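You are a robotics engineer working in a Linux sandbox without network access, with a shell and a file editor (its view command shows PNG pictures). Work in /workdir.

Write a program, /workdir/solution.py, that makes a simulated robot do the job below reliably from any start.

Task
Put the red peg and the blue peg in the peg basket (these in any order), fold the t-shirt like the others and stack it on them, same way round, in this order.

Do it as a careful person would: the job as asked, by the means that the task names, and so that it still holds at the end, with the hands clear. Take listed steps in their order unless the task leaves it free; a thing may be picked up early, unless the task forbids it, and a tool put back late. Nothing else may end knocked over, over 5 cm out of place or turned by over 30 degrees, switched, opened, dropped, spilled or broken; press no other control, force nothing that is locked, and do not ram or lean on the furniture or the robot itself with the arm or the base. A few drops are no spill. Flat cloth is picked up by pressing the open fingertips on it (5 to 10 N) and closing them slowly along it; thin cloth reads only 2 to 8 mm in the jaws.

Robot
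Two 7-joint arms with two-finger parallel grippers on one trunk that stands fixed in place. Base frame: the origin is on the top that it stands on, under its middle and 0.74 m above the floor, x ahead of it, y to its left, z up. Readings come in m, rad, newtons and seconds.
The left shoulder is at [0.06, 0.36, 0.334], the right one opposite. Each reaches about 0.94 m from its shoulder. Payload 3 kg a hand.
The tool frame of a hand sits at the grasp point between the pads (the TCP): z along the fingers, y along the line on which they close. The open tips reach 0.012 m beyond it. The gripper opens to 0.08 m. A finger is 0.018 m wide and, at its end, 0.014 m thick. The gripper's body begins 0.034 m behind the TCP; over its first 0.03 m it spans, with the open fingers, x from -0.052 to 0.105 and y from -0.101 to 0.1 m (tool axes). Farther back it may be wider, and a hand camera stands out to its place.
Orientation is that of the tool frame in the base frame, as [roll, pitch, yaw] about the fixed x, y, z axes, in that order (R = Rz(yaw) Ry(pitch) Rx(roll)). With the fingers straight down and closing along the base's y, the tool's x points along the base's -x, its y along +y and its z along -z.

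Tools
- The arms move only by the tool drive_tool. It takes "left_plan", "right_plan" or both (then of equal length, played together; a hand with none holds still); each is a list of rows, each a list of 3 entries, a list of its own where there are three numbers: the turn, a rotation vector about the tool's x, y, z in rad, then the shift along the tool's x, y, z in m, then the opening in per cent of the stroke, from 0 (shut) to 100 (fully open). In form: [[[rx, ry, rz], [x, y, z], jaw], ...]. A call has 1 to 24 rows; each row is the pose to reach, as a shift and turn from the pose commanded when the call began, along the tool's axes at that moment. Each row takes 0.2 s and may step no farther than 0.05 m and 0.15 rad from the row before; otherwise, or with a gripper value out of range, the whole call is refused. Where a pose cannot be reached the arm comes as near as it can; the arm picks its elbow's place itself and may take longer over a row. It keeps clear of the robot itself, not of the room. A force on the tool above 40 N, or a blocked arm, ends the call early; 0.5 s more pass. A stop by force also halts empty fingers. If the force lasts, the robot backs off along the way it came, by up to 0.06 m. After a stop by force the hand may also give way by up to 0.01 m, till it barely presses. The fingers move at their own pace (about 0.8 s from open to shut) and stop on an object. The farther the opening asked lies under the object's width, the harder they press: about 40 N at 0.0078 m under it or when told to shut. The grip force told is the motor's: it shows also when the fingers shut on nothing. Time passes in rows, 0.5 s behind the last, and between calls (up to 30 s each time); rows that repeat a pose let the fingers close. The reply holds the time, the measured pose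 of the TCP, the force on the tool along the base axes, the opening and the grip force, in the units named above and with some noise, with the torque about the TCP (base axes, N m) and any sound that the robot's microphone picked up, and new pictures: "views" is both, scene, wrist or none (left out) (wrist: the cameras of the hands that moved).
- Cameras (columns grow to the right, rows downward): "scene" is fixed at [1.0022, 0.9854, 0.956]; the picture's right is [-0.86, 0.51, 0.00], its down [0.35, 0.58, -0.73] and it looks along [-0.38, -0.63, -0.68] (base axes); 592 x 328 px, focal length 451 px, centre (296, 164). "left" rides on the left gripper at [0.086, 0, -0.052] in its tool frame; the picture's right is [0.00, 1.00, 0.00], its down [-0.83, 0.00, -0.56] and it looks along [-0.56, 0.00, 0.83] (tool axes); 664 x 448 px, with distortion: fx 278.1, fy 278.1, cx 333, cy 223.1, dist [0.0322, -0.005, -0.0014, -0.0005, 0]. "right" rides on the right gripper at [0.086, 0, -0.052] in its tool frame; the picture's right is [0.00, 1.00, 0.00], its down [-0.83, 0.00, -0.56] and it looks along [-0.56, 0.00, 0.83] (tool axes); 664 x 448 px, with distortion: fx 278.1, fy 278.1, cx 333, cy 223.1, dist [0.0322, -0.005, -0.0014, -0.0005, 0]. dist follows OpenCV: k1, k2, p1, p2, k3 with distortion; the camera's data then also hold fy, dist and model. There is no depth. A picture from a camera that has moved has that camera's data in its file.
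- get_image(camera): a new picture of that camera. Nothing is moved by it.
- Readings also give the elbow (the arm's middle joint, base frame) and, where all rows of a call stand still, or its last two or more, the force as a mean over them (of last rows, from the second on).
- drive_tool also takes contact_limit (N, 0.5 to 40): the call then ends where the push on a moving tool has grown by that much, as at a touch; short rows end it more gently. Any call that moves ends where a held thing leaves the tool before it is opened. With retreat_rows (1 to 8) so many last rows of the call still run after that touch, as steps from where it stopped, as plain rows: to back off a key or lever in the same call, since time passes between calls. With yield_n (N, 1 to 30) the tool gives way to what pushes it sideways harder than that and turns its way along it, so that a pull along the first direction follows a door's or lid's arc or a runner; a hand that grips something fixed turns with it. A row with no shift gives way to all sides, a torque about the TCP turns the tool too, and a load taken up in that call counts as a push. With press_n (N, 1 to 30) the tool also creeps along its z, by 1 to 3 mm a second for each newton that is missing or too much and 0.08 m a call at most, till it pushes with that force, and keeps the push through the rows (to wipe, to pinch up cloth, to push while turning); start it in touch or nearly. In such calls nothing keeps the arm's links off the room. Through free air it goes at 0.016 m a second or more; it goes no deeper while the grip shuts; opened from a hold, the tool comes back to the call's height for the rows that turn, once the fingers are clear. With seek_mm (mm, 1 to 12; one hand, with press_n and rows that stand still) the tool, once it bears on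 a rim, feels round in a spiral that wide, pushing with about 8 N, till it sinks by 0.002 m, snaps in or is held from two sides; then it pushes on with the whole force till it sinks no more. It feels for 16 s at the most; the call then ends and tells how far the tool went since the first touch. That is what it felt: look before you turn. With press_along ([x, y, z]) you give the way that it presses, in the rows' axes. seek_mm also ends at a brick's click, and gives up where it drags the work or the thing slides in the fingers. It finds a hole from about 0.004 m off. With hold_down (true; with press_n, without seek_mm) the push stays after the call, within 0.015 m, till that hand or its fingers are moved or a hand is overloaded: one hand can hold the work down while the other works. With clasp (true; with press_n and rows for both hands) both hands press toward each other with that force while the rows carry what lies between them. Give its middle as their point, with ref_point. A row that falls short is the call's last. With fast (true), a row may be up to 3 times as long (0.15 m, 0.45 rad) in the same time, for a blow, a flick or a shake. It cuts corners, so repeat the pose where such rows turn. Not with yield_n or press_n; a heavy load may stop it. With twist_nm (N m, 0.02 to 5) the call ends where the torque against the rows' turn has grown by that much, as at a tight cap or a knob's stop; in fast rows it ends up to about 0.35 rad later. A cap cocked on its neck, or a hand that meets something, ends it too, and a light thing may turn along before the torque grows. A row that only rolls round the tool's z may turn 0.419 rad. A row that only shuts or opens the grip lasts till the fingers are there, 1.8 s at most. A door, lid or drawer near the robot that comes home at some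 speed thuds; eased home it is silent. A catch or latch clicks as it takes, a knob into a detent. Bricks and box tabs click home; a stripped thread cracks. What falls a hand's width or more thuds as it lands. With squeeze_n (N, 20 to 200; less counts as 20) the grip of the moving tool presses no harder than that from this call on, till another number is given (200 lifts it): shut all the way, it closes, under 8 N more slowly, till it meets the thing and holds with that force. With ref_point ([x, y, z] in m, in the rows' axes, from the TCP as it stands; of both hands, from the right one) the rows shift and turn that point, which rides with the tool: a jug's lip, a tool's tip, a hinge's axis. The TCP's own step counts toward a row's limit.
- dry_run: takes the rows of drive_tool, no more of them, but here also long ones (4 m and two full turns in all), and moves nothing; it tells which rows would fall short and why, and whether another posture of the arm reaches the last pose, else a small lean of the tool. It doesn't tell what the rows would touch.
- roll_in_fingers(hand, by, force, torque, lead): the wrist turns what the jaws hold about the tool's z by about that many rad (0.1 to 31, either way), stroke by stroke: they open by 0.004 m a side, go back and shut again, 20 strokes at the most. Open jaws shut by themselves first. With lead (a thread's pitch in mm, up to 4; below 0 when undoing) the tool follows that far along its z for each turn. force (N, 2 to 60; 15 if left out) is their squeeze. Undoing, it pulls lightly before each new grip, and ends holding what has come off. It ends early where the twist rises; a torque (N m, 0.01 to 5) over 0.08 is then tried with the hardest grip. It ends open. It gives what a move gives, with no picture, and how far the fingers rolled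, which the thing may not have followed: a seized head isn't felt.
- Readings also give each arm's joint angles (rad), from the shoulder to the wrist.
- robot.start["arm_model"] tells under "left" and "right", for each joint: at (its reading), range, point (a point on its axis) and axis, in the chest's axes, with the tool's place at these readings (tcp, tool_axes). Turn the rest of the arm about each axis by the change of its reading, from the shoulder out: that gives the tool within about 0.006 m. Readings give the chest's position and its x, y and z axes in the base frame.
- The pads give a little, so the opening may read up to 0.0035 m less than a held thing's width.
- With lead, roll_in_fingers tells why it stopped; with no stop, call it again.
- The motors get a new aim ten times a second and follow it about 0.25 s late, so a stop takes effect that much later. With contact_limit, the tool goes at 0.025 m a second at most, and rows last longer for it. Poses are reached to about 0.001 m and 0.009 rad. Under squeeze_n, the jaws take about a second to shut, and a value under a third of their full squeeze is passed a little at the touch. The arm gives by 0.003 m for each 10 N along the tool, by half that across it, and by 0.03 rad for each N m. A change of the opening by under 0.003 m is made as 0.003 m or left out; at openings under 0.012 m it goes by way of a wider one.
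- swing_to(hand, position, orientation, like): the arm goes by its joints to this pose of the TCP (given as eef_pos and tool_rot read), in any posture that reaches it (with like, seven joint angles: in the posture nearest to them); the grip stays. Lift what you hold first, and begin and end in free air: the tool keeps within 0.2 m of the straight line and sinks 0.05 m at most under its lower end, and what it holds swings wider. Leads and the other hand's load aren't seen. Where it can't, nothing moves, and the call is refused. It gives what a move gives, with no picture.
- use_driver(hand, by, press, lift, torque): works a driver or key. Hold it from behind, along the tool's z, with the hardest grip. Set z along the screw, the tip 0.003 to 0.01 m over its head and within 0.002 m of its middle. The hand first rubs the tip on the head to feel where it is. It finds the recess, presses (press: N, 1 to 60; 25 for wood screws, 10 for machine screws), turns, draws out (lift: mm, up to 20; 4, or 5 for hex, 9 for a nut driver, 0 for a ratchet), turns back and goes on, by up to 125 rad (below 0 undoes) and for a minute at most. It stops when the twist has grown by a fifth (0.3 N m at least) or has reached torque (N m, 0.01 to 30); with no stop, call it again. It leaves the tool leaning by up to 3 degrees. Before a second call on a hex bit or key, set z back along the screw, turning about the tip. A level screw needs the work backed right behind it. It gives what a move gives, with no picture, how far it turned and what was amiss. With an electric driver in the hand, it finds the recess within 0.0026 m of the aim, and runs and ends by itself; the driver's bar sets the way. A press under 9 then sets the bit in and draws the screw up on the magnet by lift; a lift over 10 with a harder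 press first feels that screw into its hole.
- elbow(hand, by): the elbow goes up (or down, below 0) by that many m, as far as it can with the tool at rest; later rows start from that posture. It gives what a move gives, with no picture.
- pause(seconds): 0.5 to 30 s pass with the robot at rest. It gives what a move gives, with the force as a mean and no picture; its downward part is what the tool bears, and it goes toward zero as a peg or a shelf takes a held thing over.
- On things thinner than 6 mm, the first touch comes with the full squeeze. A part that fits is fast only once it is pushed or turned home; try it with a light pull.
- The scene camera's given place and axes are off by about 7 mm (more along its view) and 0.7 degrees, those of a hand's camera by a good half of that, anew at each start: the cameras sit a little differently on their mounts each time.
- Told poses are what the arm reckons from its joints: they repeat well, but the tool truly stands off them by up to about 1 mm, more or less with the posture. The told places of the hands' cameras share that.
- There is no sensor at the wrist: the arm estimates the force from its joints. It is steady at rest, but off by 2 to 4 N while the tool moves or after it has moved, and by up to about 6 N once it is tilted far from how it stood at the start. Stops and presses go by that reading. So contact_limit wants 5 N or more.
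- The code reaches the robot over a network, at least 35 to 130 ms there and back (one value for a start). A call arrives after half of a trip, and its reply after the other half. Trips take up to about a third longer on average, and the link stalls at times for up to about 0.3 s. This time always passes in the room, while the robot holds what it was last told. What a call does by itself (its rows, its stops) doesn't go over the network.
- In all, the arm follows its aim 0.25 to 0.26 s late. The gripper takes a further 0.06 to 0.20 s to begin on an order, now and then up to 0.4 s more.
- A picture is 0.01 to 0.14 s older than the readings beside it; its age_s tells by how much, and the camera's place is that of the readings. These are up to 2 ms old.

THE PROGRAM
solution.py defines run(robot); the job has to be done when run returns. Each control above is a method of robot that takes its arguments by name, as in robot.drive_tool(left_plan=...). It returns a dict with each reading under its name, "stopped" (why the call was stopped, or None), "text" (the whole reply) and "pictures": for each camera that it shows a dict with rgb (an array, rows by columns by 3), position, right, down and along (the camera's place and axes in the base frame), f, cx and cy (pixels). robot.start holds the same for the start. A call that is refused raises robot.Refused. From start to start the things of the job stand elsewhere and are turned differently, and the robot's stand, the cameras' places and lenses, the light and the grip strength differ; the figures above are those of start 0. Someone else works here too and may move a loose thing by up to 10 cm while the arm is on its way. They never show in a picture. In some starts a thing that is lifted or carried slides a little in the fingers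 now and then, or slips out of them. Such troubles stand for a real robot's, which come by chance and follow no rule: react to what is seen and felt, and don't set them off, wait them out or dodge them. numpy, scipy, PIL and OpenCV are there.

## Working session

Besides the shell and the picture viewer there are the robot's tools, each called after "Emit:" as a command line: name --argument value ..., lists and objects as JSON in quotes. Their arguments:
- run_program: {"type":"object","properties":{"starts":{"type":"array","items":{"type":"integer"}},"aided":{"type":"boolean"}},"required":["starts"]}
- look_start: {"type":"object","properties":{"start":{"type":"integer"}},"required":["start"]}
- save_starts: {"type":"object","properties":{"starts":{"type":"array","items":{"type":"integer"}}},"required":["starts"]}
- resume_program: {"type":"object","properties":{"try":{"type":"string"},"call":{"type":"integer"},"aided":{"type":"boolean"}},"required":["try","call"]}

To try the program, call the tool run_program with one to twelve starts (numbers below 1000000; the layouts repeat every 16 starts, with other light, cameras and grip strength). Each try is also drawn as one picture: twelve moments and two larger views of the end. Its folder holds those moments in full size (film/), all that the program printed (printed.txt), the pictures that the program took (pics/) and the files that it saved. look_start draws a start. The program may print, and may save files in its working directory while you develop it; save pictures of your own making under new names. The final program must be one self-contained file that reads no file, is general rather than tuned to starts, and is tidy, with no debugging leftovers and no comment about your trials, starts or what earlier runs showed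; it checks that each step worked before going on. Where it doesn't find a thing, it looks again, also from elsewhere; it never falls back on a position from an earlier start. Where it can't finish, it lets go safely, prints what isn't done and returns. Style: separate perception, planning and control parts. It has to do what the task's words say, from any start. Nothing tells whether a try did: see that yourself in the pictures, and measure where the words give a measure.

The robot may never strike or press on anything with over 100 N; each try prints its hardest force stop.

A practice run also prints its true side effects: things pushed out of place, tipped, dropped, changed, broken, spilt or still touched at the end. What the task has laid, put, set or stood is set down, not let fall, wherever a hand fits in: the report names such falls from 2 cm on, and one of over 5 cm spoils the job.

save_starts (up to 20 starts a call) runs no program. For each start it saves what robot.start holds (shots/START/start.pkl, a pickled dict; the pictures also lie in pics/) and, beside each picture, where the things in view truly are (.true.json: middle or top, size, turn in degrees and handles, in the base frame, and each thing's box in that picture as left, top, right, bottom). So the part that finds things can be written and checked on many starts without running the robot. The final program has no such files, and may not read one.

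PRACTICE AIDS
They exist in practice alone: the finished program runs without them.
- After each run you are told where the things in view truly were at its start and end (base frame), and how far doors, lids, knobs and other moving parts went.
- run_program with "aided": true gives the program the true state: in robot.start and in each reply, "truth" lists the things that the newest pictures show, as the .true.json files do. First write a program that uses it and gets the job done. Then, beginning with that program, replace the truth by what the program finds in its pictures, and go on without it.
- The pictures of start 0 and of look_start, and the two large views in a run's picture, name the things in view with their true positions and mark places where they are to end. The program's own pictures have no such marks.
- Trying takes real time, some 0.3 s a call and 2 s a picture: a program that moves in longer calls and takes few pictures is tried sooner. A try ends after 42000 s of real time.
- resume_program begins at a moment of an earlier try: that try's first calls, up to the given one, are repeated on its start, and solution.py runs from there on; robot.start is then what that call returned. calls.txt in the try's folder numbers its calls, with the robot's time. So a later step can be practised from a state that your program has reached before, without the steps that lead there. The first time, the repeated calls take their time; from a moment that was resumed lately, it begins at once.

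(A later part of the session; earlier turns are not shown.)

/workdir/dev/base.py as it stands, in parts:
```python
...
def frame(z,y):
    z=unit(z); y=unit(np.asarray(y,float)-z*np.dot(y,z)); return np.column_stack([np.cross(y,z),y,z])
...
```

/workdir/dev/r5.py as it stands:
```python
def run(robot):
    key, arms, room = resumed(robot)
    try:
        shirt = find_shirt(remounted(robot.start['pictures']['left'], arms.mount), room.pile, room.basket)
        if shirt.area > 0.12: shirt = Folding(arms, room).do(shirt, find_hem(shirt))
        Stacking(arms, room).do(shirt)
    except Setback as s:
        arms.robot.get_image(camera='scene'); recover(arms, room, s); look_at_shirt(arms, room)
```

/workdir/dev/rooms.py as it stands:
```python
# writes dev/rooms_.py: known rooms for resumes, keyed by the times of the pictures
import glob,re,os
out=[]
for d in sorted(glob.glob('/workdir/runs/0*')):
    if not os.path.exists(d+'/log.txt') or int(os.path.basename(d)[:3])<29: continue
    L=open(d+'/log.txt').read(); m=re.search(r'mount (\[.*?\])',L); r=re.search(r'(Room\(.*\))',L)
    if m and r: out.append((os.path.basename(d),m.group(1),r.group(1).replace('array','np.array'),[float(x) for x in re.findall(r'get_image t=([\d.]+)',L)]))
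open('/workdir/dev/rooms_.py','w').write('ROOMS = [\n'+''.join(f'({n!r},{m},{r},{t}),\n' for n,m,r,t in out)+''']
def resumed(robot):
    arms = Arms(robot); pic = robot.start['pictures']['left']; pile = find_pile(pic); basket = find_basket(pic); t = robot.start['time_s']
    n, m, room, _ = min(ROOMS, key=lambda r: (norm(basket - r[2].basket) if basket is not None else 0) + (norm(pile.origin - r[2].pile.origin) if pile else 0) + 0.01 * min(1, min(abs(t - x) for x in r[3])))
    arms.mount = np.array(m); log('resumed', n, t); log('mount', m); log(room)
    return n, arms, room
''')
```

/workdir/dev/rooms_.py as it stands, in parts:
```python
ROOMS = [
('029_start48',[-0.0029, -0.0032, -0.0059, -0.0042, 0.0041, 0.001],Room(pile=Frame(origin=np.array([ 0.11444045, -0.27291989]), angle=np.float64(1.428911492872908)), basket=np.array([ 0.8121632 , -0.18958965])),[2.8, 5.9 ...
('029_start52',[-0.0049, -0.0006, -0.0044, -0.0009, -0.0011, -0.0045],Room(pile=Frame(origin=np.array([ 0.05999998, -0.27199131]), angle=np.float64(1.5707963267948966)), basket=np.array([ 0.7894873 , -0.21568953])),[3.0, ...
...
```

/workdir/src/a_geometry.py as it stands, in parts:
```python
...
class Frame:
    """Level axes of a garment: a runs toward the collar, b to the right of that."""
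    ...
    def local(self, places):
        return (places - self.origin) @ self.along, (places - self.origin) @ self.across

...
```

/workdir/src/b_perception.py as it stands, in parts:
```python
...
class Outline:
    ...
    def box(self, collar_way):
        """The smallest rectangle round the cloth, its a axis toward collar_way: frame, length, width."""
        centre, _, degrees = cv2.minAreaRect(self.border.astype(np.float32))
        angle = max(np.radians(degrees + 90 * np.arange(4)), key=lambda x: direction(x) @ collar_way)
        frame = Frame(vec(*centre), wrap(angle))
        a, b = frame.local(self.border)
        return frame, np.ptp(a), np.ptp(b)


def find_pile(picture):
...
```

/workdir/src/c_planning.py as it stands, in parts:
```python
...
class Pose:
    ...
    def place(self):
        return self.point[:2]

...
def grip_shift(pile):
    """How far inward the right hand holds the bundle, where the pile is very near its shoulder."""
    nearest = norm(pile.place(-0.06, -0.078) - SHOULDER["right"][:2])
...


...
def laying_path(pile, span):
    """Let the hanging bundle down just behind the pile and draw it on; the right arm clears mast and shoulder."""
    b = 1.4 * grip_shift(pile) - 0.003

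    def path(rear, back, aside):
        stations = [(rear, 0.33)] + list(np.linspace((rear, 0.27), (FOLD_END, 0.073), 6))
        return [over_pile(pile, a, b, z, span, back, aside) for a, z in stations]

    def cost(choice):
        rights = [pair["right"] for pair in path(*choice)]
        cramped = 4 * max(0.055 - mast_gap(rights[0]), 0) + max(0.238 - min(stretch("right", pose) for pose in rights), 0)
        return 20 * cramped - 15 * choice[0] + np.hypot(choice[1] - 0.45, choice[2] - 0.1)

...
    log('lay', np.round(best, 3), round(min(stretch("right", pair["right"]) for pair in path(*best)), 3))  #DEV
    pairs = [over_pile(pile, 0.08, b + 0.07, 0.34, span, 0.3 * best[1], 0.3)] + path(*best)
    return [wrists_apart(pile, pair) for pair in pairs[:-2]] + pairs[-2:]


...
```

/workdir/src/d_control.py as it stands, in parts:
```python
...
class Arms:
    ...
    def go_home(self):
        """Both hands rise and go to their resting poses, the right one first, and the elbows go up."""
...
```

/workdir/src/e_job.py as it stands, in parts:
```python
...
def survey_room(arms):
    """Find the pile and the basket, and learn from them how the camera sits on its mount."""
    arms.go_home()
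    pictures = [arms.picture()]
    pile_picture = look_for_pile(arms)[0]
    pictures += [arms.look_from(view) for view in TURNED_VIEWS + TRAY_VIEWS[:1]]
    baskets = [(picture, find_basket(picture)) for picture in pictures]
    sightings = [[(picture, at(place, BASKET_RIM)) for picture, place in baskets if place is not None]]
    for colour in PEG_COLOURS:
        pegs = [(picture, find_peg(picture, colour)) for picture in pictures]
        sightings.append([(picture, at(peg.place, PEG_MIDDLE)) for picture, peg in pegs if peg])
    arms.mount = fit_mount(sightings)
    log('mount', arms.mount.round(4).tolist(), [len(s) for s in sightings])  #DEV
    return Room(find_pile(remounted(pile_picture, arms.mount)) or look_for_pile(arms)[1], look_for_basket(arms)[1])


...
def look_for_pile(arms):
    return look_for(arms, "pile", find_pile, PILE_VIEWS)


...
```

```bash
cd /workdir; cat runs/034*/printed.txt; grep " lay \|STOP" runs/034*/log.txt | cut -c1-100
```

```text
(0.4, -0.32) 0.5,-0.3/0.9,0.3 -0.5,-0.1/0.2,0.2 -0.5,-0.4/-0.0,0.4 0.7,-0.3/0.7,0.2
(0.42, -0.33) 0.5,-0.3/1.0,0.3 -0.6,-0.2/0.2,0.2 -0.5,-0.4/-0.0,0.3 0.8,-0.4/0.8,0.2
(0.385, -0.3) 0.4,-0.3/0.8,0.3 -0.5,-0.2/0.2,0.2 -0.6,-0.5/-0.0,0.3 0.8,-0.4/0.7,0.2
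(0.32, -0.45) 0.156 1.1,0.9/1.1,0.2 [0.0017, 0.0024]
(0.32, -0.55) 0.156 1.3,1.1/1.2,0.2 [0.002, 0.002]
(0.32, -0.5) 0.146 1.3,1.1/1.1,0.2 [0.0027, 0.0026]
-0.002 -0.243 88 mast [0.22, 0.136, 0.24, 0.057] 0.9,0.6/1.0,0.2 -0.4,1.1/-0.1,0.4 -0.5,1.0/-0.8,0.3 -0.2,1.2/-0.7,0.3 0.4,1.2/-0.4,0.3 1.0,0.6/0.2,0.1
0.038 -0.259 63 mast [0.34, 0.249, 0.22, 0.073] 0.9,0.6/1.0,0.3 0.4,2.1/-0.1,0.5 0.4,1.8/-0.5,0.5 0.4,1.4/-0.4,0.5 0.7,1.1/-0.4,0.5 1.2,0.8/0.0,0.3
0.018 -0.255 104 mast [0.21, 0.107, 0.2, 0.055] 0.9,0.6/1.0,0.4 -0.4,1.1/-0.1,0.7 -0.6,1.0/-0.9,0.5 -0.4,1.1/-0.8,0.6 0.3,1.3/-0.5,0.6 0.8,0.7/0.2,0.4
0.131 -0.261 81 mast [0.25, 0.244, 0.19, 0.078] 0.9,0.5/1.0,0.4 -0.3,0.9/-0.1,0.8 -0.5,0.8/-0.8,0.7 -0.2,1.0/-0.7,0.8 0.2,1.0/-0.6,0.8 0.9,0.6/0.0,0.7
0.105 -0.274 104 mast [0.21, 0.143, 0.24, 0.082] 0.9,0.5/1.0,0.2 -0.3,0.9/-0.1,0.5 -0.7,0.8/-0.9,0.3 -0.3,1.1/-0.8,0.4 -0.1,1.4/-0.5,0.3 0.8,0.6/0.1,0.1
0.061 -0.272 90 mast [0.25, 0.17, 0.21, 0.057] 0.8,0.5/1.0,0.3 -0.3,0.8/-0.1,0.6 -0.4,0.7/-0.8,0.5 -0.1,0.8/-0.7,0.6 0.2,0.9/-0.5,0.5 0.9,0.5/0.1,0.4
0.068 -0.245 65 mast [0.29, 0.248, 0.19, 0.06] 0.8,0.4/1.0,0.4 -0.3,0.8/-0.1,0.8 -0.2,0.8/-0.6,0.7 0.1,0.8/-0.5,0.8 0.4,0.9/-0.4,0.8 1.1,0.7/0.1,0.6
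0.104 -0.245 97 mast [0.23, 0.173, 0.23, 0.058] 0.9,0.5/1.0,0.2 -0.3,0.9/-0.1,0.5 -0.6,0.8/-0.8,0.4 -0.3,1.0/-0.7,0.4 0.0,1.2/-0.4,0.3 0.9,0.7/0.1,0.1
0.12 -0.269 67 mast [0.28, 0.284, 0.22, 0.088] 0.9,0.5/1.0,0.3 -0.3,0.8/-0.1,0.6 -0.3,0.8/-0.6,0.6 0.0,0.9/-0.5,0.6 0.3,0.9/-0.4,0.6 1.0,0.6/0.0,0.4
# 39 lay [0.115 0.6   0.76 ] 0.224
# 48 lay [0.135 0.2   0.76 ] 0.227
# 58 lay [0.135 0.5   0.64 ] 0.242
# 67 lay [0.135 0.4   0.34 ] 0.239
# 76 lay [0.135 0.5   0.28 ] 0.237
# 84 lay [0.135 0.4   0.58 ] 0.24
# 92 lay [0.135 0.3   0.76 ] 0.231
# 103 lay [0.135 0.6   0.34 ] 0.238
# 113 lay [0.135 0.4   0.52 ] 0.239
```

```bash
cd /workdir; sed -n '1p;129,131p;193,196p' runs/033_start58/calls.txt | cut -c1-100; wc -l runs/033_start58/calls.txt; grep "^65 " runs/033_start58/log.txt | cut -c1-40; python3 dev/rooms.py; sh dev/mk.sh dev/rooms_.py dev/r5.py; sed -n '/^class Stacking/,/def release/p' src/e_job.py
```

```text
1 2.4 s drive_tool
129 258.0 s get_image
130 261.5 s drive_tool
131 262.7 s drive_tool
193 378.9 s swing_to
194 378.9 s get_image
195 384.5 s drive_tool
196 386.2 s drive_tool
224 runs/033_start58/calls.txt
65 get_image t=378.9 l:[0.46,-0.312,0.45
class Stacking:
    """Turns the folded shirt face up and lays it on the pile.

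    Two hands carry it by its fold. They cannot turn it by half a turn in one go, so they first slide
    it askew and change places. Then they lay it face up and take it anew, leaning as they will have
    to over the pile, because a twisted grip opens the bundle.
    """

    def __init__(self, arms, room):
        self.arms, self.room = arms, room

    def do(self, bundle):
        arms, room = self.arms, self.room
        if bundle.print_place is None and bundle.box(vec(0.4, 1))[0].angle > 1.2:  #DEV
            self.set_askew(bundle)
            bundle = look_at_shirt(arms, room)
        if bundle.print_place is None:  #DEV
            self.turn_face_up(bundle)
        room.pile = look_for_pile(arms)[1]
        self.lay_on_pile(look_at_shirt(arms, room))
        errors = stacking_errors(arms.look_from(viewpoint(np.maximum(room.pile.origin, vec(0.09, -1)), 0.44)), room.pile)
        log('stacked', errors)  #DEV
        arms.look_from(Pose(at(room.pile.origin + vec(0.2, -0.03), 0.16), -np.pi, 0.2 * direction(np.pi)))  #DEV

    def release(self, way):
```

```bash
cd /workdir && python3 - <<'EOF'
def sub(path, old, new, count=1):
    s=open(path).read(); assert old in s, (path, old); open(path,'w').write(s.replace(old,new,count))
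A,B,C,D,E=['src/'+n for n in ('a_geometry.py','b_perception.py','c_planning.py','d_control.py','e_job.py')]
sub(B,'''0.035:
                return frame
''','''0.035:
                return Frame(frame.place(0.0, frame.local(pile.print_place)[1]), frame.angle)
''')
sub(C,'b = 1.4 * grip_shift(pile) - 0.003','b = 1.4 * grip_shift(pile)')
sub(E,'''        room.pile = look_for_pile(arms)[1]
        self.lay_on_pile''','''        arms.go_home()
        room.pile = look_for_pile(arms)[1]
        self.lay_on_pile''')
EOF
sh dev/mk.sh dev/rooms_.py dev/r5.py; python3 -c "import ast;ast.parse(open('solution.py').read())"
```

```text
(no output)
```

Emit:
resume_program --try "033_start58" --call 194

```text
start 58: the program ran to its end; ended at 454 s after 42 calls; force stops 0; side effects: tee is still touched; picture: runs/035_start58/film.png
truly, at the start (base frame, m): red peg middle [0.763, 0.289, 0.018], turned 29.0 degrees; peg basket top [0.708, 0.425, 0.015], turned -146.0 degrees; blue peg middle [0.813, 0.323, 0.018], turned 38.0 degrees; yellow t-shirt middle [0.446, 0.119, 0.035], its own corners (two of the hem, then the upper outer ends) [[0.5, 0.059, 0.002], [0.434, 0.1, 0.001], [0.504, 0.201, 0.001], [0.438, 0.025, 0.003]], the middle of its top edge [0.419, 0.221, 0.002], 17% lying open; peg basket middle [0.708, 0.425, 0.033], turned -146.0 degrees; peg board middle [0.746, 0.368, 0.005], turned 34.0 degrees
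truly, at the end (base frame, m): red peg middle [0.72, 0.435, 0.023], turned 35.0 degrees; peg basket top [0.708, 0.428, 0.015], turned -147.0 degrees; blue peg middle [0.7, 0.421, 0.023], turned 34.0 degrees; yellow t-shirt middle [0.171, -0.186, 0.064], its own corners (two of the hem, then the upper outer ends) [[0.016, -0.178, 0.058], [0.13, -0.056, 0.056], [0.164, -0.13, 0.063], [0.132, -0.16, 0.059]], the middle of its top edge [0.1, -0.096, 0.053], 28% lying open; folded yellow t-shirt middle [0.167, -0.175, 0.041], turned 44.0 degrees; folded yellow t-shirt middle [0.159, -0.17, 0.02], turned 41.0 degrees; shirt board middle [0.161, -0.173, 0.005], turned 43.0 degrees
```

```bash
cd /workdir; grep "^#\|STOP" runs/035*/log.txt | sed 's/np.float64//g; s/array//g' | cut -c1-200; LAY=1 COLS=5 python3 dev/fs.py 035
```

```text
# 0 resumed 033_start58 378.1
# 0 mount [-0.0021, 0.004, 0.0102, -0.0114, 0.0042, -0.0008]
# 0 Room(pile=Frame(origin=([-0.00185397, -0.24326378]), angle=(1.54433369346527)), basket=([ 0.80206953, -0.19938408]))
# 0 askew (Frame(origin=([ 0.47665834, -0.20915133]), angle=(0.758090642211994)), (0.23167538066759194), (0.19035112179816804))
# 17 face up (Frame(origin=([ 0.46771583, -0.28171909]), angle=(2.0292049802287178)), (0.23971331394305753), (0.20082176750913022)) ((-0.05243127974997246), (0.001344494198655188))
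# 23 lay [0.115 0.6   0.76 ] 0.22
# 35 stacked (([0.00069682, 0.0038901 ]), (0.01728198382779242))
```

View /workdir/view/a.png

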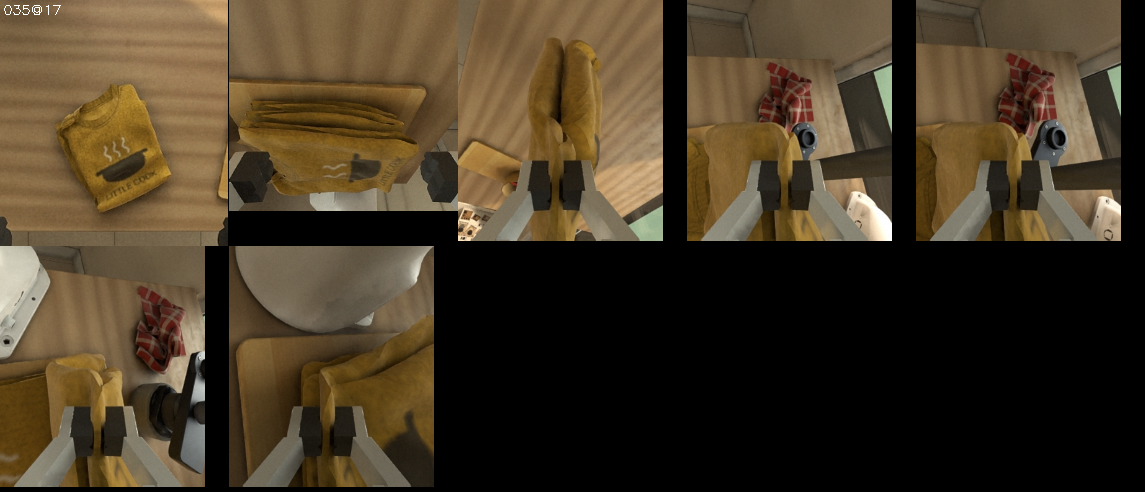

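```bash
cd /workdir && ls && wc -l src/*.py dev/*.py && cat src/a_geometry.py
```

```text
__pycache__
dev
pics
runs
shots
solution.py
src
src_v012
src_v029
src_v032
start0
view
    93 src/a_geometry.py
   314 src/b_perception.py
   389 src/c_planning.py
   169 src/d_control.py
   422 src/e_job.py
   125 dev/base.py
   113 dev/ctl.py
    18 dev/e1.py
    14 dev/e2.py
     9 dev/e3.py
    17 dev/e4.py
    29 dev/e5.py
     9 dev/e6.py
    85 dev/e7.py
    30 dev/e8.py
    16 dev/ends.py
    21 dev/fs.py
    46 dev/kin.py
    26 dev/km.py
    12 dev/last.py
    11 dev/lay.py
    29 dev/lib.py
    16 dev/log.py
    51 dev/mock.py
    12 dev/pics.py
    12 dev/pinches.py
    43 dev/r1.py
    21 dev/r2.py
    14 dev/r3.py
    38 dev/r4.py
     8 dev/r5.py
    18 dev/reach.py
    14 dev/rooms.py
    16 dev/rooms_.py
    14 dev/seq.py
    15 dev/stk.py
    12 dev/strip.py
    14 dev/tops.py
     7 dev/var.py
    47 dev/vis.py
  2369 total
"""Put two pegs in their basket, fold a t-shirt and stack it on the folded ones.

Everything is reckoned in the table frame: u runs along the table's front edge from the pile to
the peg tray, v from that edge toward the robot, z up from the table top.
"""
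import contextlib
import itertools
from dataclasses import dataclass, field, replace

import cv2
import numpy as np
from scipy import ndimage, optimize, signal
from scipy.spatial.transform import Rotation

# ======================================================================================
# Geometry and sizes (m, rad)
# ======================================================================================

BASE_TO_TABLE = Rotation.from_euler("z", -np.pi / 4).as_matrix()
HANDS = ("left", "right")
SHOULDER = {"left": BASE_TO_TABLE @ [0.06, 0.36, 0.334], "right": BASE_TO_TABLE @ [0.06, -0.36, 0.334]}
FRONT_EDGE = -0.46
OPEN = 0.08

HEM_WIDTH, SHIRT_LENGTH = 0.345, 0.465
FOLDED_WIDTH, FOLDED_LENGTH = 0.19, 0.228
PILE_TOP = 0.051
BOARD_WIDTH, BOARD_LENGTH = 0.25, 0.3
PRINT_FROM_COLLAR = 0.18
BASKET_RADIUS, BASKET_RIM, BASKET_FLOOR = 0.057, 0.056, 0.015
PEG_MIDDLE = 0.019


def vec(*values):
    return np.array(values, float)


def at(place, z):
    return vec(place[0], place[1], z)


def norm(vector):
    return float(np.linalg.norm(vector))


def unit(vector):
    return np.asarray(vector, float) / (norm(vector) + 1e-12)


def heading(vector):
    return float(np.arctan2(vector[1], vector[0]))


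def direction(angle):
    return vec(np.cos(angle), np.sin(angle))


def perp(vector):
    return vec(-vector[1], vector[0])


def wrap(angle):
    return (angle + np.pi) % (2 * np.pi) - np.pi


@dataclass
class Frame:
    """Level axes of a garment: a runs toward the collar, b to the right of that."""
    origin: np.ndarray
    angle: float

    @property
    def along(self):
        return direction(self.angle)

    @property
    def across(self):
        return -perp(self.along)

    def place(self, a, b):
        return self.origin + np.multiply.outer(a, self.along) + np.multiply.outer(b, self.across)

    def local(self, places):
        return (places - self.origin) @ self.along, (places - self.origin) @ self.across

    def encloses(self, places, length, width):
        a, b = self.local(places)
        return (np.abs(a) < length / 2) & (np.abs(b) < width / 2)

    def corners(self, length, width):
        return self.place(vec(-1, -1, 1, 1) * length / 2, vec(-1, 1, 1, -1) * width / 2)
```

```bash
cd /workdir && cat src/c_planning.py
```

```text
# ======================================================================================
# Planning
# ======================================================================================

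TWIST_MIDDLE = {"left": -np.pi / 4, "right": np.pi / 4}
TWIST_RANGE = 2.6
HAND_BODY = np.array([(x, y, -0.036) for x in (-0.035, 0.0, 0.035) for y in np.linspace(-0.101, 0.101, 9)]
                     + [(x, y, -0.034) for x in (-0.052, 0.07, 0.105) for y in (-0.03, 0.03)])
FINGER_BACK = np.array([(x, y, z) for x in (-0.01, 0.01) for y, z in ((0.014, 0.012), (0.03, -0.008), (0.048, -0.024))])


@dataclass
class Pose:
    """A hand: its TCP, the way its camera looks (yaw), the way its fingers lean, and its opening."""
    point: np.ndarray
    yaw: float
    lean: np.ndarray = field(default_factory=lambda: np.zeros(2))
    jaw: float = OPEN

    @property
    def place(self):
        return self.point[:2]

    @property
    def wrist(self):
        return self.point - 0.21 * self.axes()[:, 2]

    def axes(self):
        c, s = direction(self.yaw)
        tilt = Rotation.from_rotvec([self.lean[1], -self.lean[0], 0]).as_matrix()
        return tilt @ np.array([[-c, -s, 0], [-s, c, 0], [0, 0, -1.0]])

    def toward(self, goal, part):
        return Pose(self.point + (goal.point - self.point) * part, self.yaw + (goal.yaw - self.yaw) * part,
                    self.lean + (goal.lean - self.lean) * part, goal.jaw)

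    def gap_to(self, other):
        return norm(other.point - self.point) + 0.1 * abs(other.yaw - self.yaw)

    def but(self, **changes):
        return replace(self, **changes)

    def at_height(self, z):
        return self.but(point=at(self.point, z))

    def above(self, z):
        return self.at_height(max(z, self.point[2]))

    def shifted(self, way, dz=0.0):
        return self.but(point=self.point + at(way, dz))


def hand_underside(jaw):
    """Points of the hand that may meet something first, in the tool's axes."""
    finger = FINGER_BACK + [0, jaw / 2, 0]
    return np.vstack([HAND_BODY, finger, finger * [1, -1, 1]])


def within_workspace(hand, place):
    """Whether the arm works at this place with its elbow up and clear of the mast at the origin."""
    shoulder = SHOULDER[hand][:2]
    way, radius = unit(place - shoulder), norm(place - shoulder)
    nearest = shoulder + np.clip(-shoulder @ way, 0, radius) * way
    return radius > 0.31 and norm(nearest) > 0.125


def azimuth(hand, place):
    return heading(place[:2] - SHOULDER[hand][:2])


def easy_yaw(hand, place):
    """The yaw that puts the wrist's last joint in the middle of its range."""
    return azimuth(hand, place) + TWIST_MIDDLE[hand]


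def unwrapped(hand, place, yaw):
    return easy_yaw(hand, place) + wrap(yaw - easy_yaw(hand, place))


def stretch(hand, pose):
    """The distance from shoulder to wrist that a pose asks for."""
    fingers = pose.axes()[:, 2]
    offset = pose.wrist - SHOULDER[hand]
    depth = offset @ fingers
    return float(np.hypot(norm(offset - depth * fingers) - 0.088, depth))


def leaned(pose, way, leans, suits):
    """The pose with the first of these further leans that suits, or else with the last."""
    poses = [pose.but(lean=pose.lean + lean * way) for lean in leans]
    return next(filter(suits, poses), poses[-1])


def within_reach(hand, pose, limit=0.7):
    """The pose, leaning outward no more than the arm's length asks."""
    return leaned(pose, direction(azimuth(hand, pose.place)), np.arange(0, 1.3, 0.02), lambda p: stretch(hand, p) <= limit)


def reaching(hand, point, yaw):
    """A shut hand in the air, as near to upright and to this yaw as the arm allows."""
    middle = easy_yaw(hand, point)
    return within_reach(hand, Pose(point, float(np.clip(yaw, middle - TWIST_RANGE, middle + TWIST_RANGE)), jaw=0.0), 0.68)


def roomy(hand, pose):
    """The pose, moved to a distance from the shoulder at which the arm rises without twisting."""
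    radius = norm(pose.place - SHOULDER[hand][:2])
    return pose.shifted((np.clip(radius, 0.53, 0.75) - radius) * direction(azimuth(hand, pose.place)))


def mast_gap(pose):
    return np.linalg.norm((pose.point + HAND_BODY @ pose.axes().T)[:, :2], axis=1).min()


def viewpoint(place, height, yaw=-np.pi / 2):
    """The pose in which the hand's camera looks straight down on a place."""
    pose = Pose(np.zeros(3), yaw, -0.597 * direction(yaw))
    return pose.but(point=at(place, height) - pose.axes() @ [0.086, 0, -0.052])


SURVEY = viewpoint(vec(0.46, -0.27), 0.55)
RIGHT_REST = Pose(vec(0.03, -0.66, 0.3), -np.pi / 4)
HOMES = {"left": (SURVEY, [0.5, 0.4, 0.0, 1.1, 0.0, 2.2, 0.0]),
         "right": (RIGHT_REST, [0.0, -0.3, 0.0, 2.5, 0.0, 1.0, 0.0])}
PILE_VIEWS = [viewpoint(vec(0.14, -0.25), 0.45), viewpoint(vec(0.2, -0.3), 0.55), viewpoint(vec(0.08, -0.3), 0.4)]
TRAY_VIEWS = [viewpoint(vec(0.76, -0.26), 0.33), viewpoint(vec(0.7, -0.3), 0.48), viewpoint(vec(0.7, -0.05), 0.45)]
TURNED_VIEWS = [viewpoint(vec(0.66, -0.2), 0.52, 0.6), viewpoint(vec(0.76, -0.22), 0.26, 0.7)]
SHIRT_VIEWS = [viewpoint(vec(0.5, -0.12), 0.6), viewpoint(vec(0.3, -0.3), 0.58)]
LONG_LAY = [vec(0.38, -0.34, 0.58), vec(0.7, 0.035, 0.06), vec(0.73, 0.07, 0.035)]
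SHORT_LAY = [vec(0.4, -0.31, 0.46), vec(0.6, -0.085, 0.07), vec(0.63, -0.05, 0.035)]
HEM_LINE = -0.445
NEAR_SIDE = {"left": "cuff", "right": "corner"}
FOLD_LINE = {"cuff": 0.085, "corner": 0.08}
RISE = 0.7
ASKEW, FACE_UP = -0.95, 0.45
SPLAY, ASIDE = (0.25, 0.25), (0.3, -0.35)
FOLD_END = -0.112
LEANS = np.arange(0, 0.66, 0.05)


@dataclass
class Room:
    """What stands on the table and is to be kept clear of."""
    pile: Frame
    basket: np.ndarray

    @property
    def middle(self):
        """The u at which the shirt is spread, between the pile and the basket."""
        pile_end = self.pile.corners(FOLDED_LENGTH, FOLDED_WIDTH)[:, 0].max()
        return float(np.clip(pile_end + 0.243, 0.45, 0.47))

    def clearance(self, pose):
        """How far the hand stays above the pile, the basket and the robot's own feet."""
        points = pose.point + hand_underside(pose.jaw) @ pose.axes().T
        places = points[:, :2]
        tops = np.where(self.pile.encloses(places, FOLDED_LENGTH + 0.036, FOLDED_WIDTH + 0.04), PILE_TOP, -1.0)
        tops[np.linalg.norm(places - self.basket, axis=1) < BASKET_RADIUS + 0.012] = BASKET_RIM
        tops[np.linalg.norm(places, axis=1) < 0.075] = 1.0
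        tops[np.linalg.norm(places - SHOULDER["left"][:2], axis=1) < 0.13] = 1.0
        return float((points[:, 2] - tops).min())

    def on_board(self, pose):
        tips = pose.place + np.outer([-1, 1], perp(direction(pose.yaw))) * (pose.jaw / 2 + 0.014)
        return self.pile.encloses(tips, BOARD_LENGTH + 0.02, BOARD_WIDTH + 0.02).any()

    def pinch_pose(self, hand, place, closing, jaw, yaw_near=None, freedom=np.pi / 2):
        """A pose with both fingertips on the table, closing as nearly along `closing` as reach and room allow."""
        if not within_workspace(hand, place):
            return None
        easy = easy_yaw(hand, place)
        yaw_near = easy if yaw_near is None else yaw_near
        twist_range = TWIST_RANGE if norm(place - SHOULDER[hand][:2]) > 0.4 else 1.7
        options = []
        for turn, side in itertools.product(np.linspace(-freedom, freedom, 9), (-np.pi / 2, np.pi / 2)):
            yaw = unwrapped(hand, place, heading(closing) + side + turn)
            if abs(yaw - easy) < twist_range:
                cost = 2 * abs(turn) + 0.3 * abs(yaw - yaw_near) + 1.5 * self.on_board(Pose(at(place, 0), yaw, jaw=jaw))
                options += [(cost + 2 * abs(tilt) + 4 * abs(roll), yaw, tilt, roll)
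                            for tilt in np.linspace(-0.6, 0.6, 25) for roll in (0.0, -0.06, 0.06, -0.12, 0.12)]
        for _, yaw, tilt, roll in sorted(options):
            pose = Pose(at(place, 0.0125 * np.cos(tilt) + 0.007 * abs(np.sin(tilt)) + 0.01 * abs(roll)), yaw,
                        tilt * direction(yaw) + roll * perp(direction(yaw)), jaw)
            if stretch(hand, pose) < 0.705 and self.clearance(pose) > 0.003:
                return pose
        return None

    def peg_grip(self, peg):
        """The left hand across a peg, leaning outward only as far as its reach asks."""
        def option(turn):
            yaw = unwrapped("left", peg.place, peg.axis + turn)
            return leaned(Pose(at(peg.place, 0.025), yaw, -0.1 * direction(yaw), 0.04), direction(azimuth("left", peg.place)),
                          np.arange(0, 0.5, 0.02), lambda pose: stretch("left", pose) < 0.695)

        def cost(pose):
            twist = abs(pose.yaw - easy_yaw("left", peg.place))
            camera_low = max(pose.lean @ direction(pose.yaw), 0)
            return twist + 20 * (twist > TWIST_RANGE) + 10 * camera_low + 5 * (self.clearance(pose) < 0)

        return min(map(option, (0, np.pi)), key=cost)

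    def tip_grip(self, hand, shirt, tip, bite, turn=0.0):
        """A pinch at a corner of the outline, for a hand that is to turn by `turn` afterwards."""
        inward = shirt.inward(tip)
        place = np.maximum(tip + bite * inward, vec(-1, FRONT_EDGE + 0.012))
        return self.pinch_pose(hand, place, perp(inward), 0.055, easy_yaw(hand, place) - turn / 2)

    def tip_grips(self, shirt, tips, bite):
        return share_out(tips, lambda hand, tip, turn: self.tip_grip(hand, shirt, tip, bite, turn))

    def corner_grip(self, hand, place, closing, turn):
        return self.pinch_pose(hand, place, closing, 0.045, azimuth(hand, place) + 0.3 - turn / 2, 0.8)

    def hem_grips(self, shirt, hem):
        sides = shirt.sides(hem, 0.015, 0.04) + vec(0.014, -0.014)
        corners = [hem.place(shirt.extent(hem, b - 0.008, b + 0.008)[0] + 0.008, b) for b in sides]
        return share_out(corners, lambda hand, place, turn: self.corner_grip(hand, place, hem.along, turn))


def share_out(places, grip_at):
    """Grips of the two hands at two places, shared so that the arms get there; None if they cannot."""
    for left, right in sorted(itertools.permutations(places), key=lambda pair: (pair[1] - pair[0]) @ vec(1, 0.6)):
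        angle = heading(left - right)
        if -1.05 < angle < 2.0:
            grips = {"left": grip_at("left", left, -angle), "right": grip_at("right", right, -angle)}
            if all(grips.values()):
                return grips
    return None


def line_of(grips):
    """Middle, heading (from the right hand to the left) and length of the line between two grips."""
    across = grips["left"].place - grips["right"].place
    return grips["right"].place + across / 2, heading(across), norm(across)


def carry_line(grips, stations):
    """Paths on which two hands keep their distance through stations of (u, v, z, heading)."""
    middle, start, span = line_of(grips)
    stations = np.array([(*middle, 0.06, start), *stations], float)
    steps = [stations[0]]
    for here, there in zip(stations, stations[1:]):
        count = int(abs(there[3] - here[3]) / 0.4) + 1
        steps += [here + (there - here) * (k + 1) / count for k in range(count)]
    return {hand: [reaching(hand, at(step[:2] + sign * span / 2 * direction(step[3]), step[2]),
                            grips[hand].yaw + step[3] - start) for step in steps]
            for hand, sign in zip(HANDS, (1, -1))}


def side_grip(room, shirt, hem, side, hand, part):
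    """A pinch at the cuff or at the hem's corner: across the side edge if there is room, else along it."""
    out, edge = side * hem.across, side_point(shirt, hem, side, part)
    grips = (room.pinch_pose(hand, edge - depth * out, closing, 0.028, freedom=0.5)
             for depth, closing in ((0.004, out), (0.01, hem.along), (0.025, hem.along), (0.04, hem.along)))
    grip = next((grip for grip in grips if grip and norm(grip.lean) < 0.3), None)
    log('side', side, hand, part, np.round(hem.local(edge), 3), grip and (round(grip.yaw, 2), grip.lean.round(2)))  #DEV
    return grip


def side_travel(grip, hem, side, part):
    """How far a pinched side edge is laid over, so that the fold comes to lie at the pile's width."""
    out = side * hem.across
    a, b = hem.local(grip.place)
    bite = grip.jaw / 2 * abs(perp(direction(grip.yaw)) @ out) + 0.009 * abs(direction(grip.yaw) @ out)
    if part == "cuff":
        return hem.place(a, side * (2 * FOLD_LINE["cuff"] + bite + 0.015) - b) - grip.place
    return hem.place(0.024, side * (2 * FOLD_LINE["corner"] + bite + 0.015 - (HEM_WIDTH / 2 - 0.004))) - grip.place


def half_fold(strip, hem):
    """Grips at both corners of the strip's hem, and how far they are laid over to end under the collar."""
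    right, left = edge_ends(strip, hem)
    grips = pinch_pair(right, left, hem.along, 0.08)
    sideways = strip.sides(hem, 0.33, 0.41).mean() - hem.local((left + right) / 2)[1]
    goal = strip.extent(hem, -0.06, 0.06)[1] - 0.022
    return grips, {hand: (goal - hem.local(grip.place)[0]) * hem.along + sideways * hem.across for hand, grip in grips.items()}


def seam_grips(room, shirt, hem):
    """Grips on the near side seam, at the hem's corner and under the arm."""
    armpit = hem.place(0.245, shirt.sides(hem, 0.2, 0.23)[0] + 0.008)
    return {"left": room.pinch_pose("left", armpit, hem.along, 0.04, -np.pi, 0.3),
            "right": side_grip(room, shirt, hem, -1, "right", "corner")}


def page_turn(room, grips):
    """Paths on which the near side seam is lifted and laid down on the far side, like a book's page."""
    (_, v), angle, _ = line_of(grips)
    return carry_line(grips, [(room.middle + du, v + dv, z, angle) for du, dv, z in (
        (-0.09, 0, 0.16), (-0.03, -0.02, 0.46), (-0.15, 0, 0.46), (-0.16, 0, 0.36), (0.11, 0, 0.08), (0.15, 0, 0.035))])


def fold_arc(grip, travel, rise, end_height, count):
    """The path on which a pinched edge is laid over by `travel`."""
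    angles = np.linspace(0, np.pi, count + 1)[1:]
    heights = grip.point[2] + (end_height - grip.point[2]) * angles / np.pi + rise * norm(travel) / 2 * np.sin(angles)
    return [grip.but(point=at(grip.place + travel * (1 - np.cos(angle)) / 2, z), jaw=0.0)
            for angle, z in zip(angles, heights)]


def pair_at(middle, angle, span, z, splay=(0.0, 0.0), lean=(0.0, 0.0), jaw=0.0):
    """Both hands, their cameras outward, at the ends of a line that heads from the right one to the left."""
    way = direction(angle)
    return {"left": Pose(at(middle + span / 2 * way, z), angle - np.pi, vec(*lean) - splay[0] * way, jaw),
            "right": Pose(at(middle - span / 2 * way, z), angle, vec(*lean) + splay[1] * way, jaw)}


def paths_through(pairs):
    return {hand: [pair[hand] for pair in pairs] for hand in HANDS}


def edge_ends(cloth, frame, shift=0.0):
    """The places to pinch at both ends of the edge that lies farthest from the collar, by rising b."""
    edge = cloth.extent(frame, -0.05, 0.05)[0]
    sides = cloth.sides(frame, edge + 0.02, edge + 0.06)
    reach = max(np.ptp(sides) / 2 - 0.025, 0.078)
    return [frame.place(cloth.extent(frame, b - 0.008, b + 0.008)[0] + 0.005, b)
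            for b in sides.mean() + vec(-reach + shift, reach + shift / 3)]


def pinch_pair(right, left, along, roll, splay=(0.0, 0.0)):
    """Grips at the edge of a thick layer, rolled so that the outer fingers reach the table."""
    pair = pair_at((left + right) / 2, heading(left - right), norm(left - right), 0.0115 + 0.027 * roll, splay, roll * along, 0.04)
    return {hand: pair[hand].shifted((0, 0), 0.006 * abs(tilt)) for hand, tilt in zip(HANDS, splay)}


def grip_shift(pile):
    """How far inward the right hand holds the bundle, where the pile is very near its shoulder."""
    nearest = norm(pile.place(-0.06, -0.078) - SHOULDER["right"][:2])
    return float(np.clip(0.185 - nearest, 0, 0.012))


def over_pile(pile, a, b, z, span, back, aside):
    """Both hands abreast over the pile; their fingers lean back toward the collars, and aside."""
    return pair_at(pile.place(a, b), pile.angle - np.pi / 2, span, z, (5 * max(0.165 - span, 0), 0),
                   back * pile.along - aside * pile.across)


def wrists_apart(pile, pair):
    """The left hand leans away from its shoulder and from the right hand, lest its elbow swing round."""
    left, right = pair["left"], pair["right"]
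    left = left.but(lean=0.5 * left.lean @ pile.across * pile.across)
    left = leaned(left, pile.along, LEANS, lambda pose: stretch("left", pose) > 0.4)
    left = left.shifted(0.04 * (right.lean - left.lean) @ pile.along * pile.along)
    return dict(pair, left=leaned(left, -pile.across, LEANS, lambda pose: norm(pose.wrist - right.wrist) > 0.22))


def laying_path(pile, span):
    """Let the hanging bundle down just behind the pile and draw it on; the right arm clears mast and shoulder."""
    b = 1.4 * grip_shift(pile)

    def path(rear, back, aside):
        stations = [(rear, 0.33)] + list(np.linspace((rear, 0.27), (FOLD_END, 0.073), 6))
        return [over_pile(pile, a, b, z, span, back, aside) for a, z in stations]

    def cost(choice):
        rights = [pair["right"] for pair in path(*choice)]
        cramped = 4 * max(0.055 - mast_gap(rights[0]), 0) + max(0.238 - min(stretch("right", pose) for pose in rights), 0)
        return 20 * cramped - 15 * choice[0] + np.hypot(choice[1] - 0.45, choice[2] - 0.1)

    best = min(itertools.product((0.135, 0.125, 0.115), np.arange(0.2, 0.61, 0.1), np.arange(0.1, 0.77, 0.06)), key=cost)
    log('lay', np.round(best, 3), round(min(stretch("right", pair["right"]) for pair in path(*best)), 3))  #DEV
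    pairs = [over_pile(pile, 0.08, b + 0.07, 0.34, span, 0.3 * best[1], 0.3)] + path(*best)
    return [wrists_apart(pile, pair) for pair in pairs[:-2]] + pairs[-2:]


def way_across(grips):
    """The way on which the hands pass each other to grips where the left one is on the right."""
    middle, angle, span = line_of(grips)
    return [pair_at(middle, 1.0, 0.3, 0.2, SPLAY, jaw=0.04), pair_at(middle, angle - 0.25, span + 0.06, 0.1, SPLAY, jaw=0.04)]


def way_face_up(grips, along):
    """The way on which two hands lift the bundle by its fold, turn it and lay it down on its other side."""
    middle, angle, span = line_of(grips)
    start, onward = vec(0.39, -0.14), direction(FACE_UP - np.pi / 2)
    return [pair_at(place, turn, span, z, SPLAY) for place, turn, z in (
        (middle + 0.02 * along, angle - 0.1, 0.08), (middle + 0.06 * along, 1.7, 0.2), (vec(0.44, -0.23), 1.3, 0.32),
        (start, FACE_UP, 0.31), (start, FACE_UP, 0.27), (start + 0.26 * onward, FACE_UP, 0.028))]


def way_to_pile(pile, grips, along):
    """The legs of the way on which two hands lift the bundle by its fold and lay it on the pile."""
    middle, angle, span = line_of(grips)
    lift = [pair_at(place, angle, span, z, splay) for place, z, splay in (
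        (middle + 0.02 * along, 0.08, (0.35, -0.1)), (middle + 0.08 * along, 0.22, (0.35, 0.0)), (vec(0.38, -0.28), 0.33, (0.35, 0.0)))]
    lay = laying_path(pile, span)
    return [lift, lay[:2], lay[2:3], lay[3:5], lay[5:]]
```

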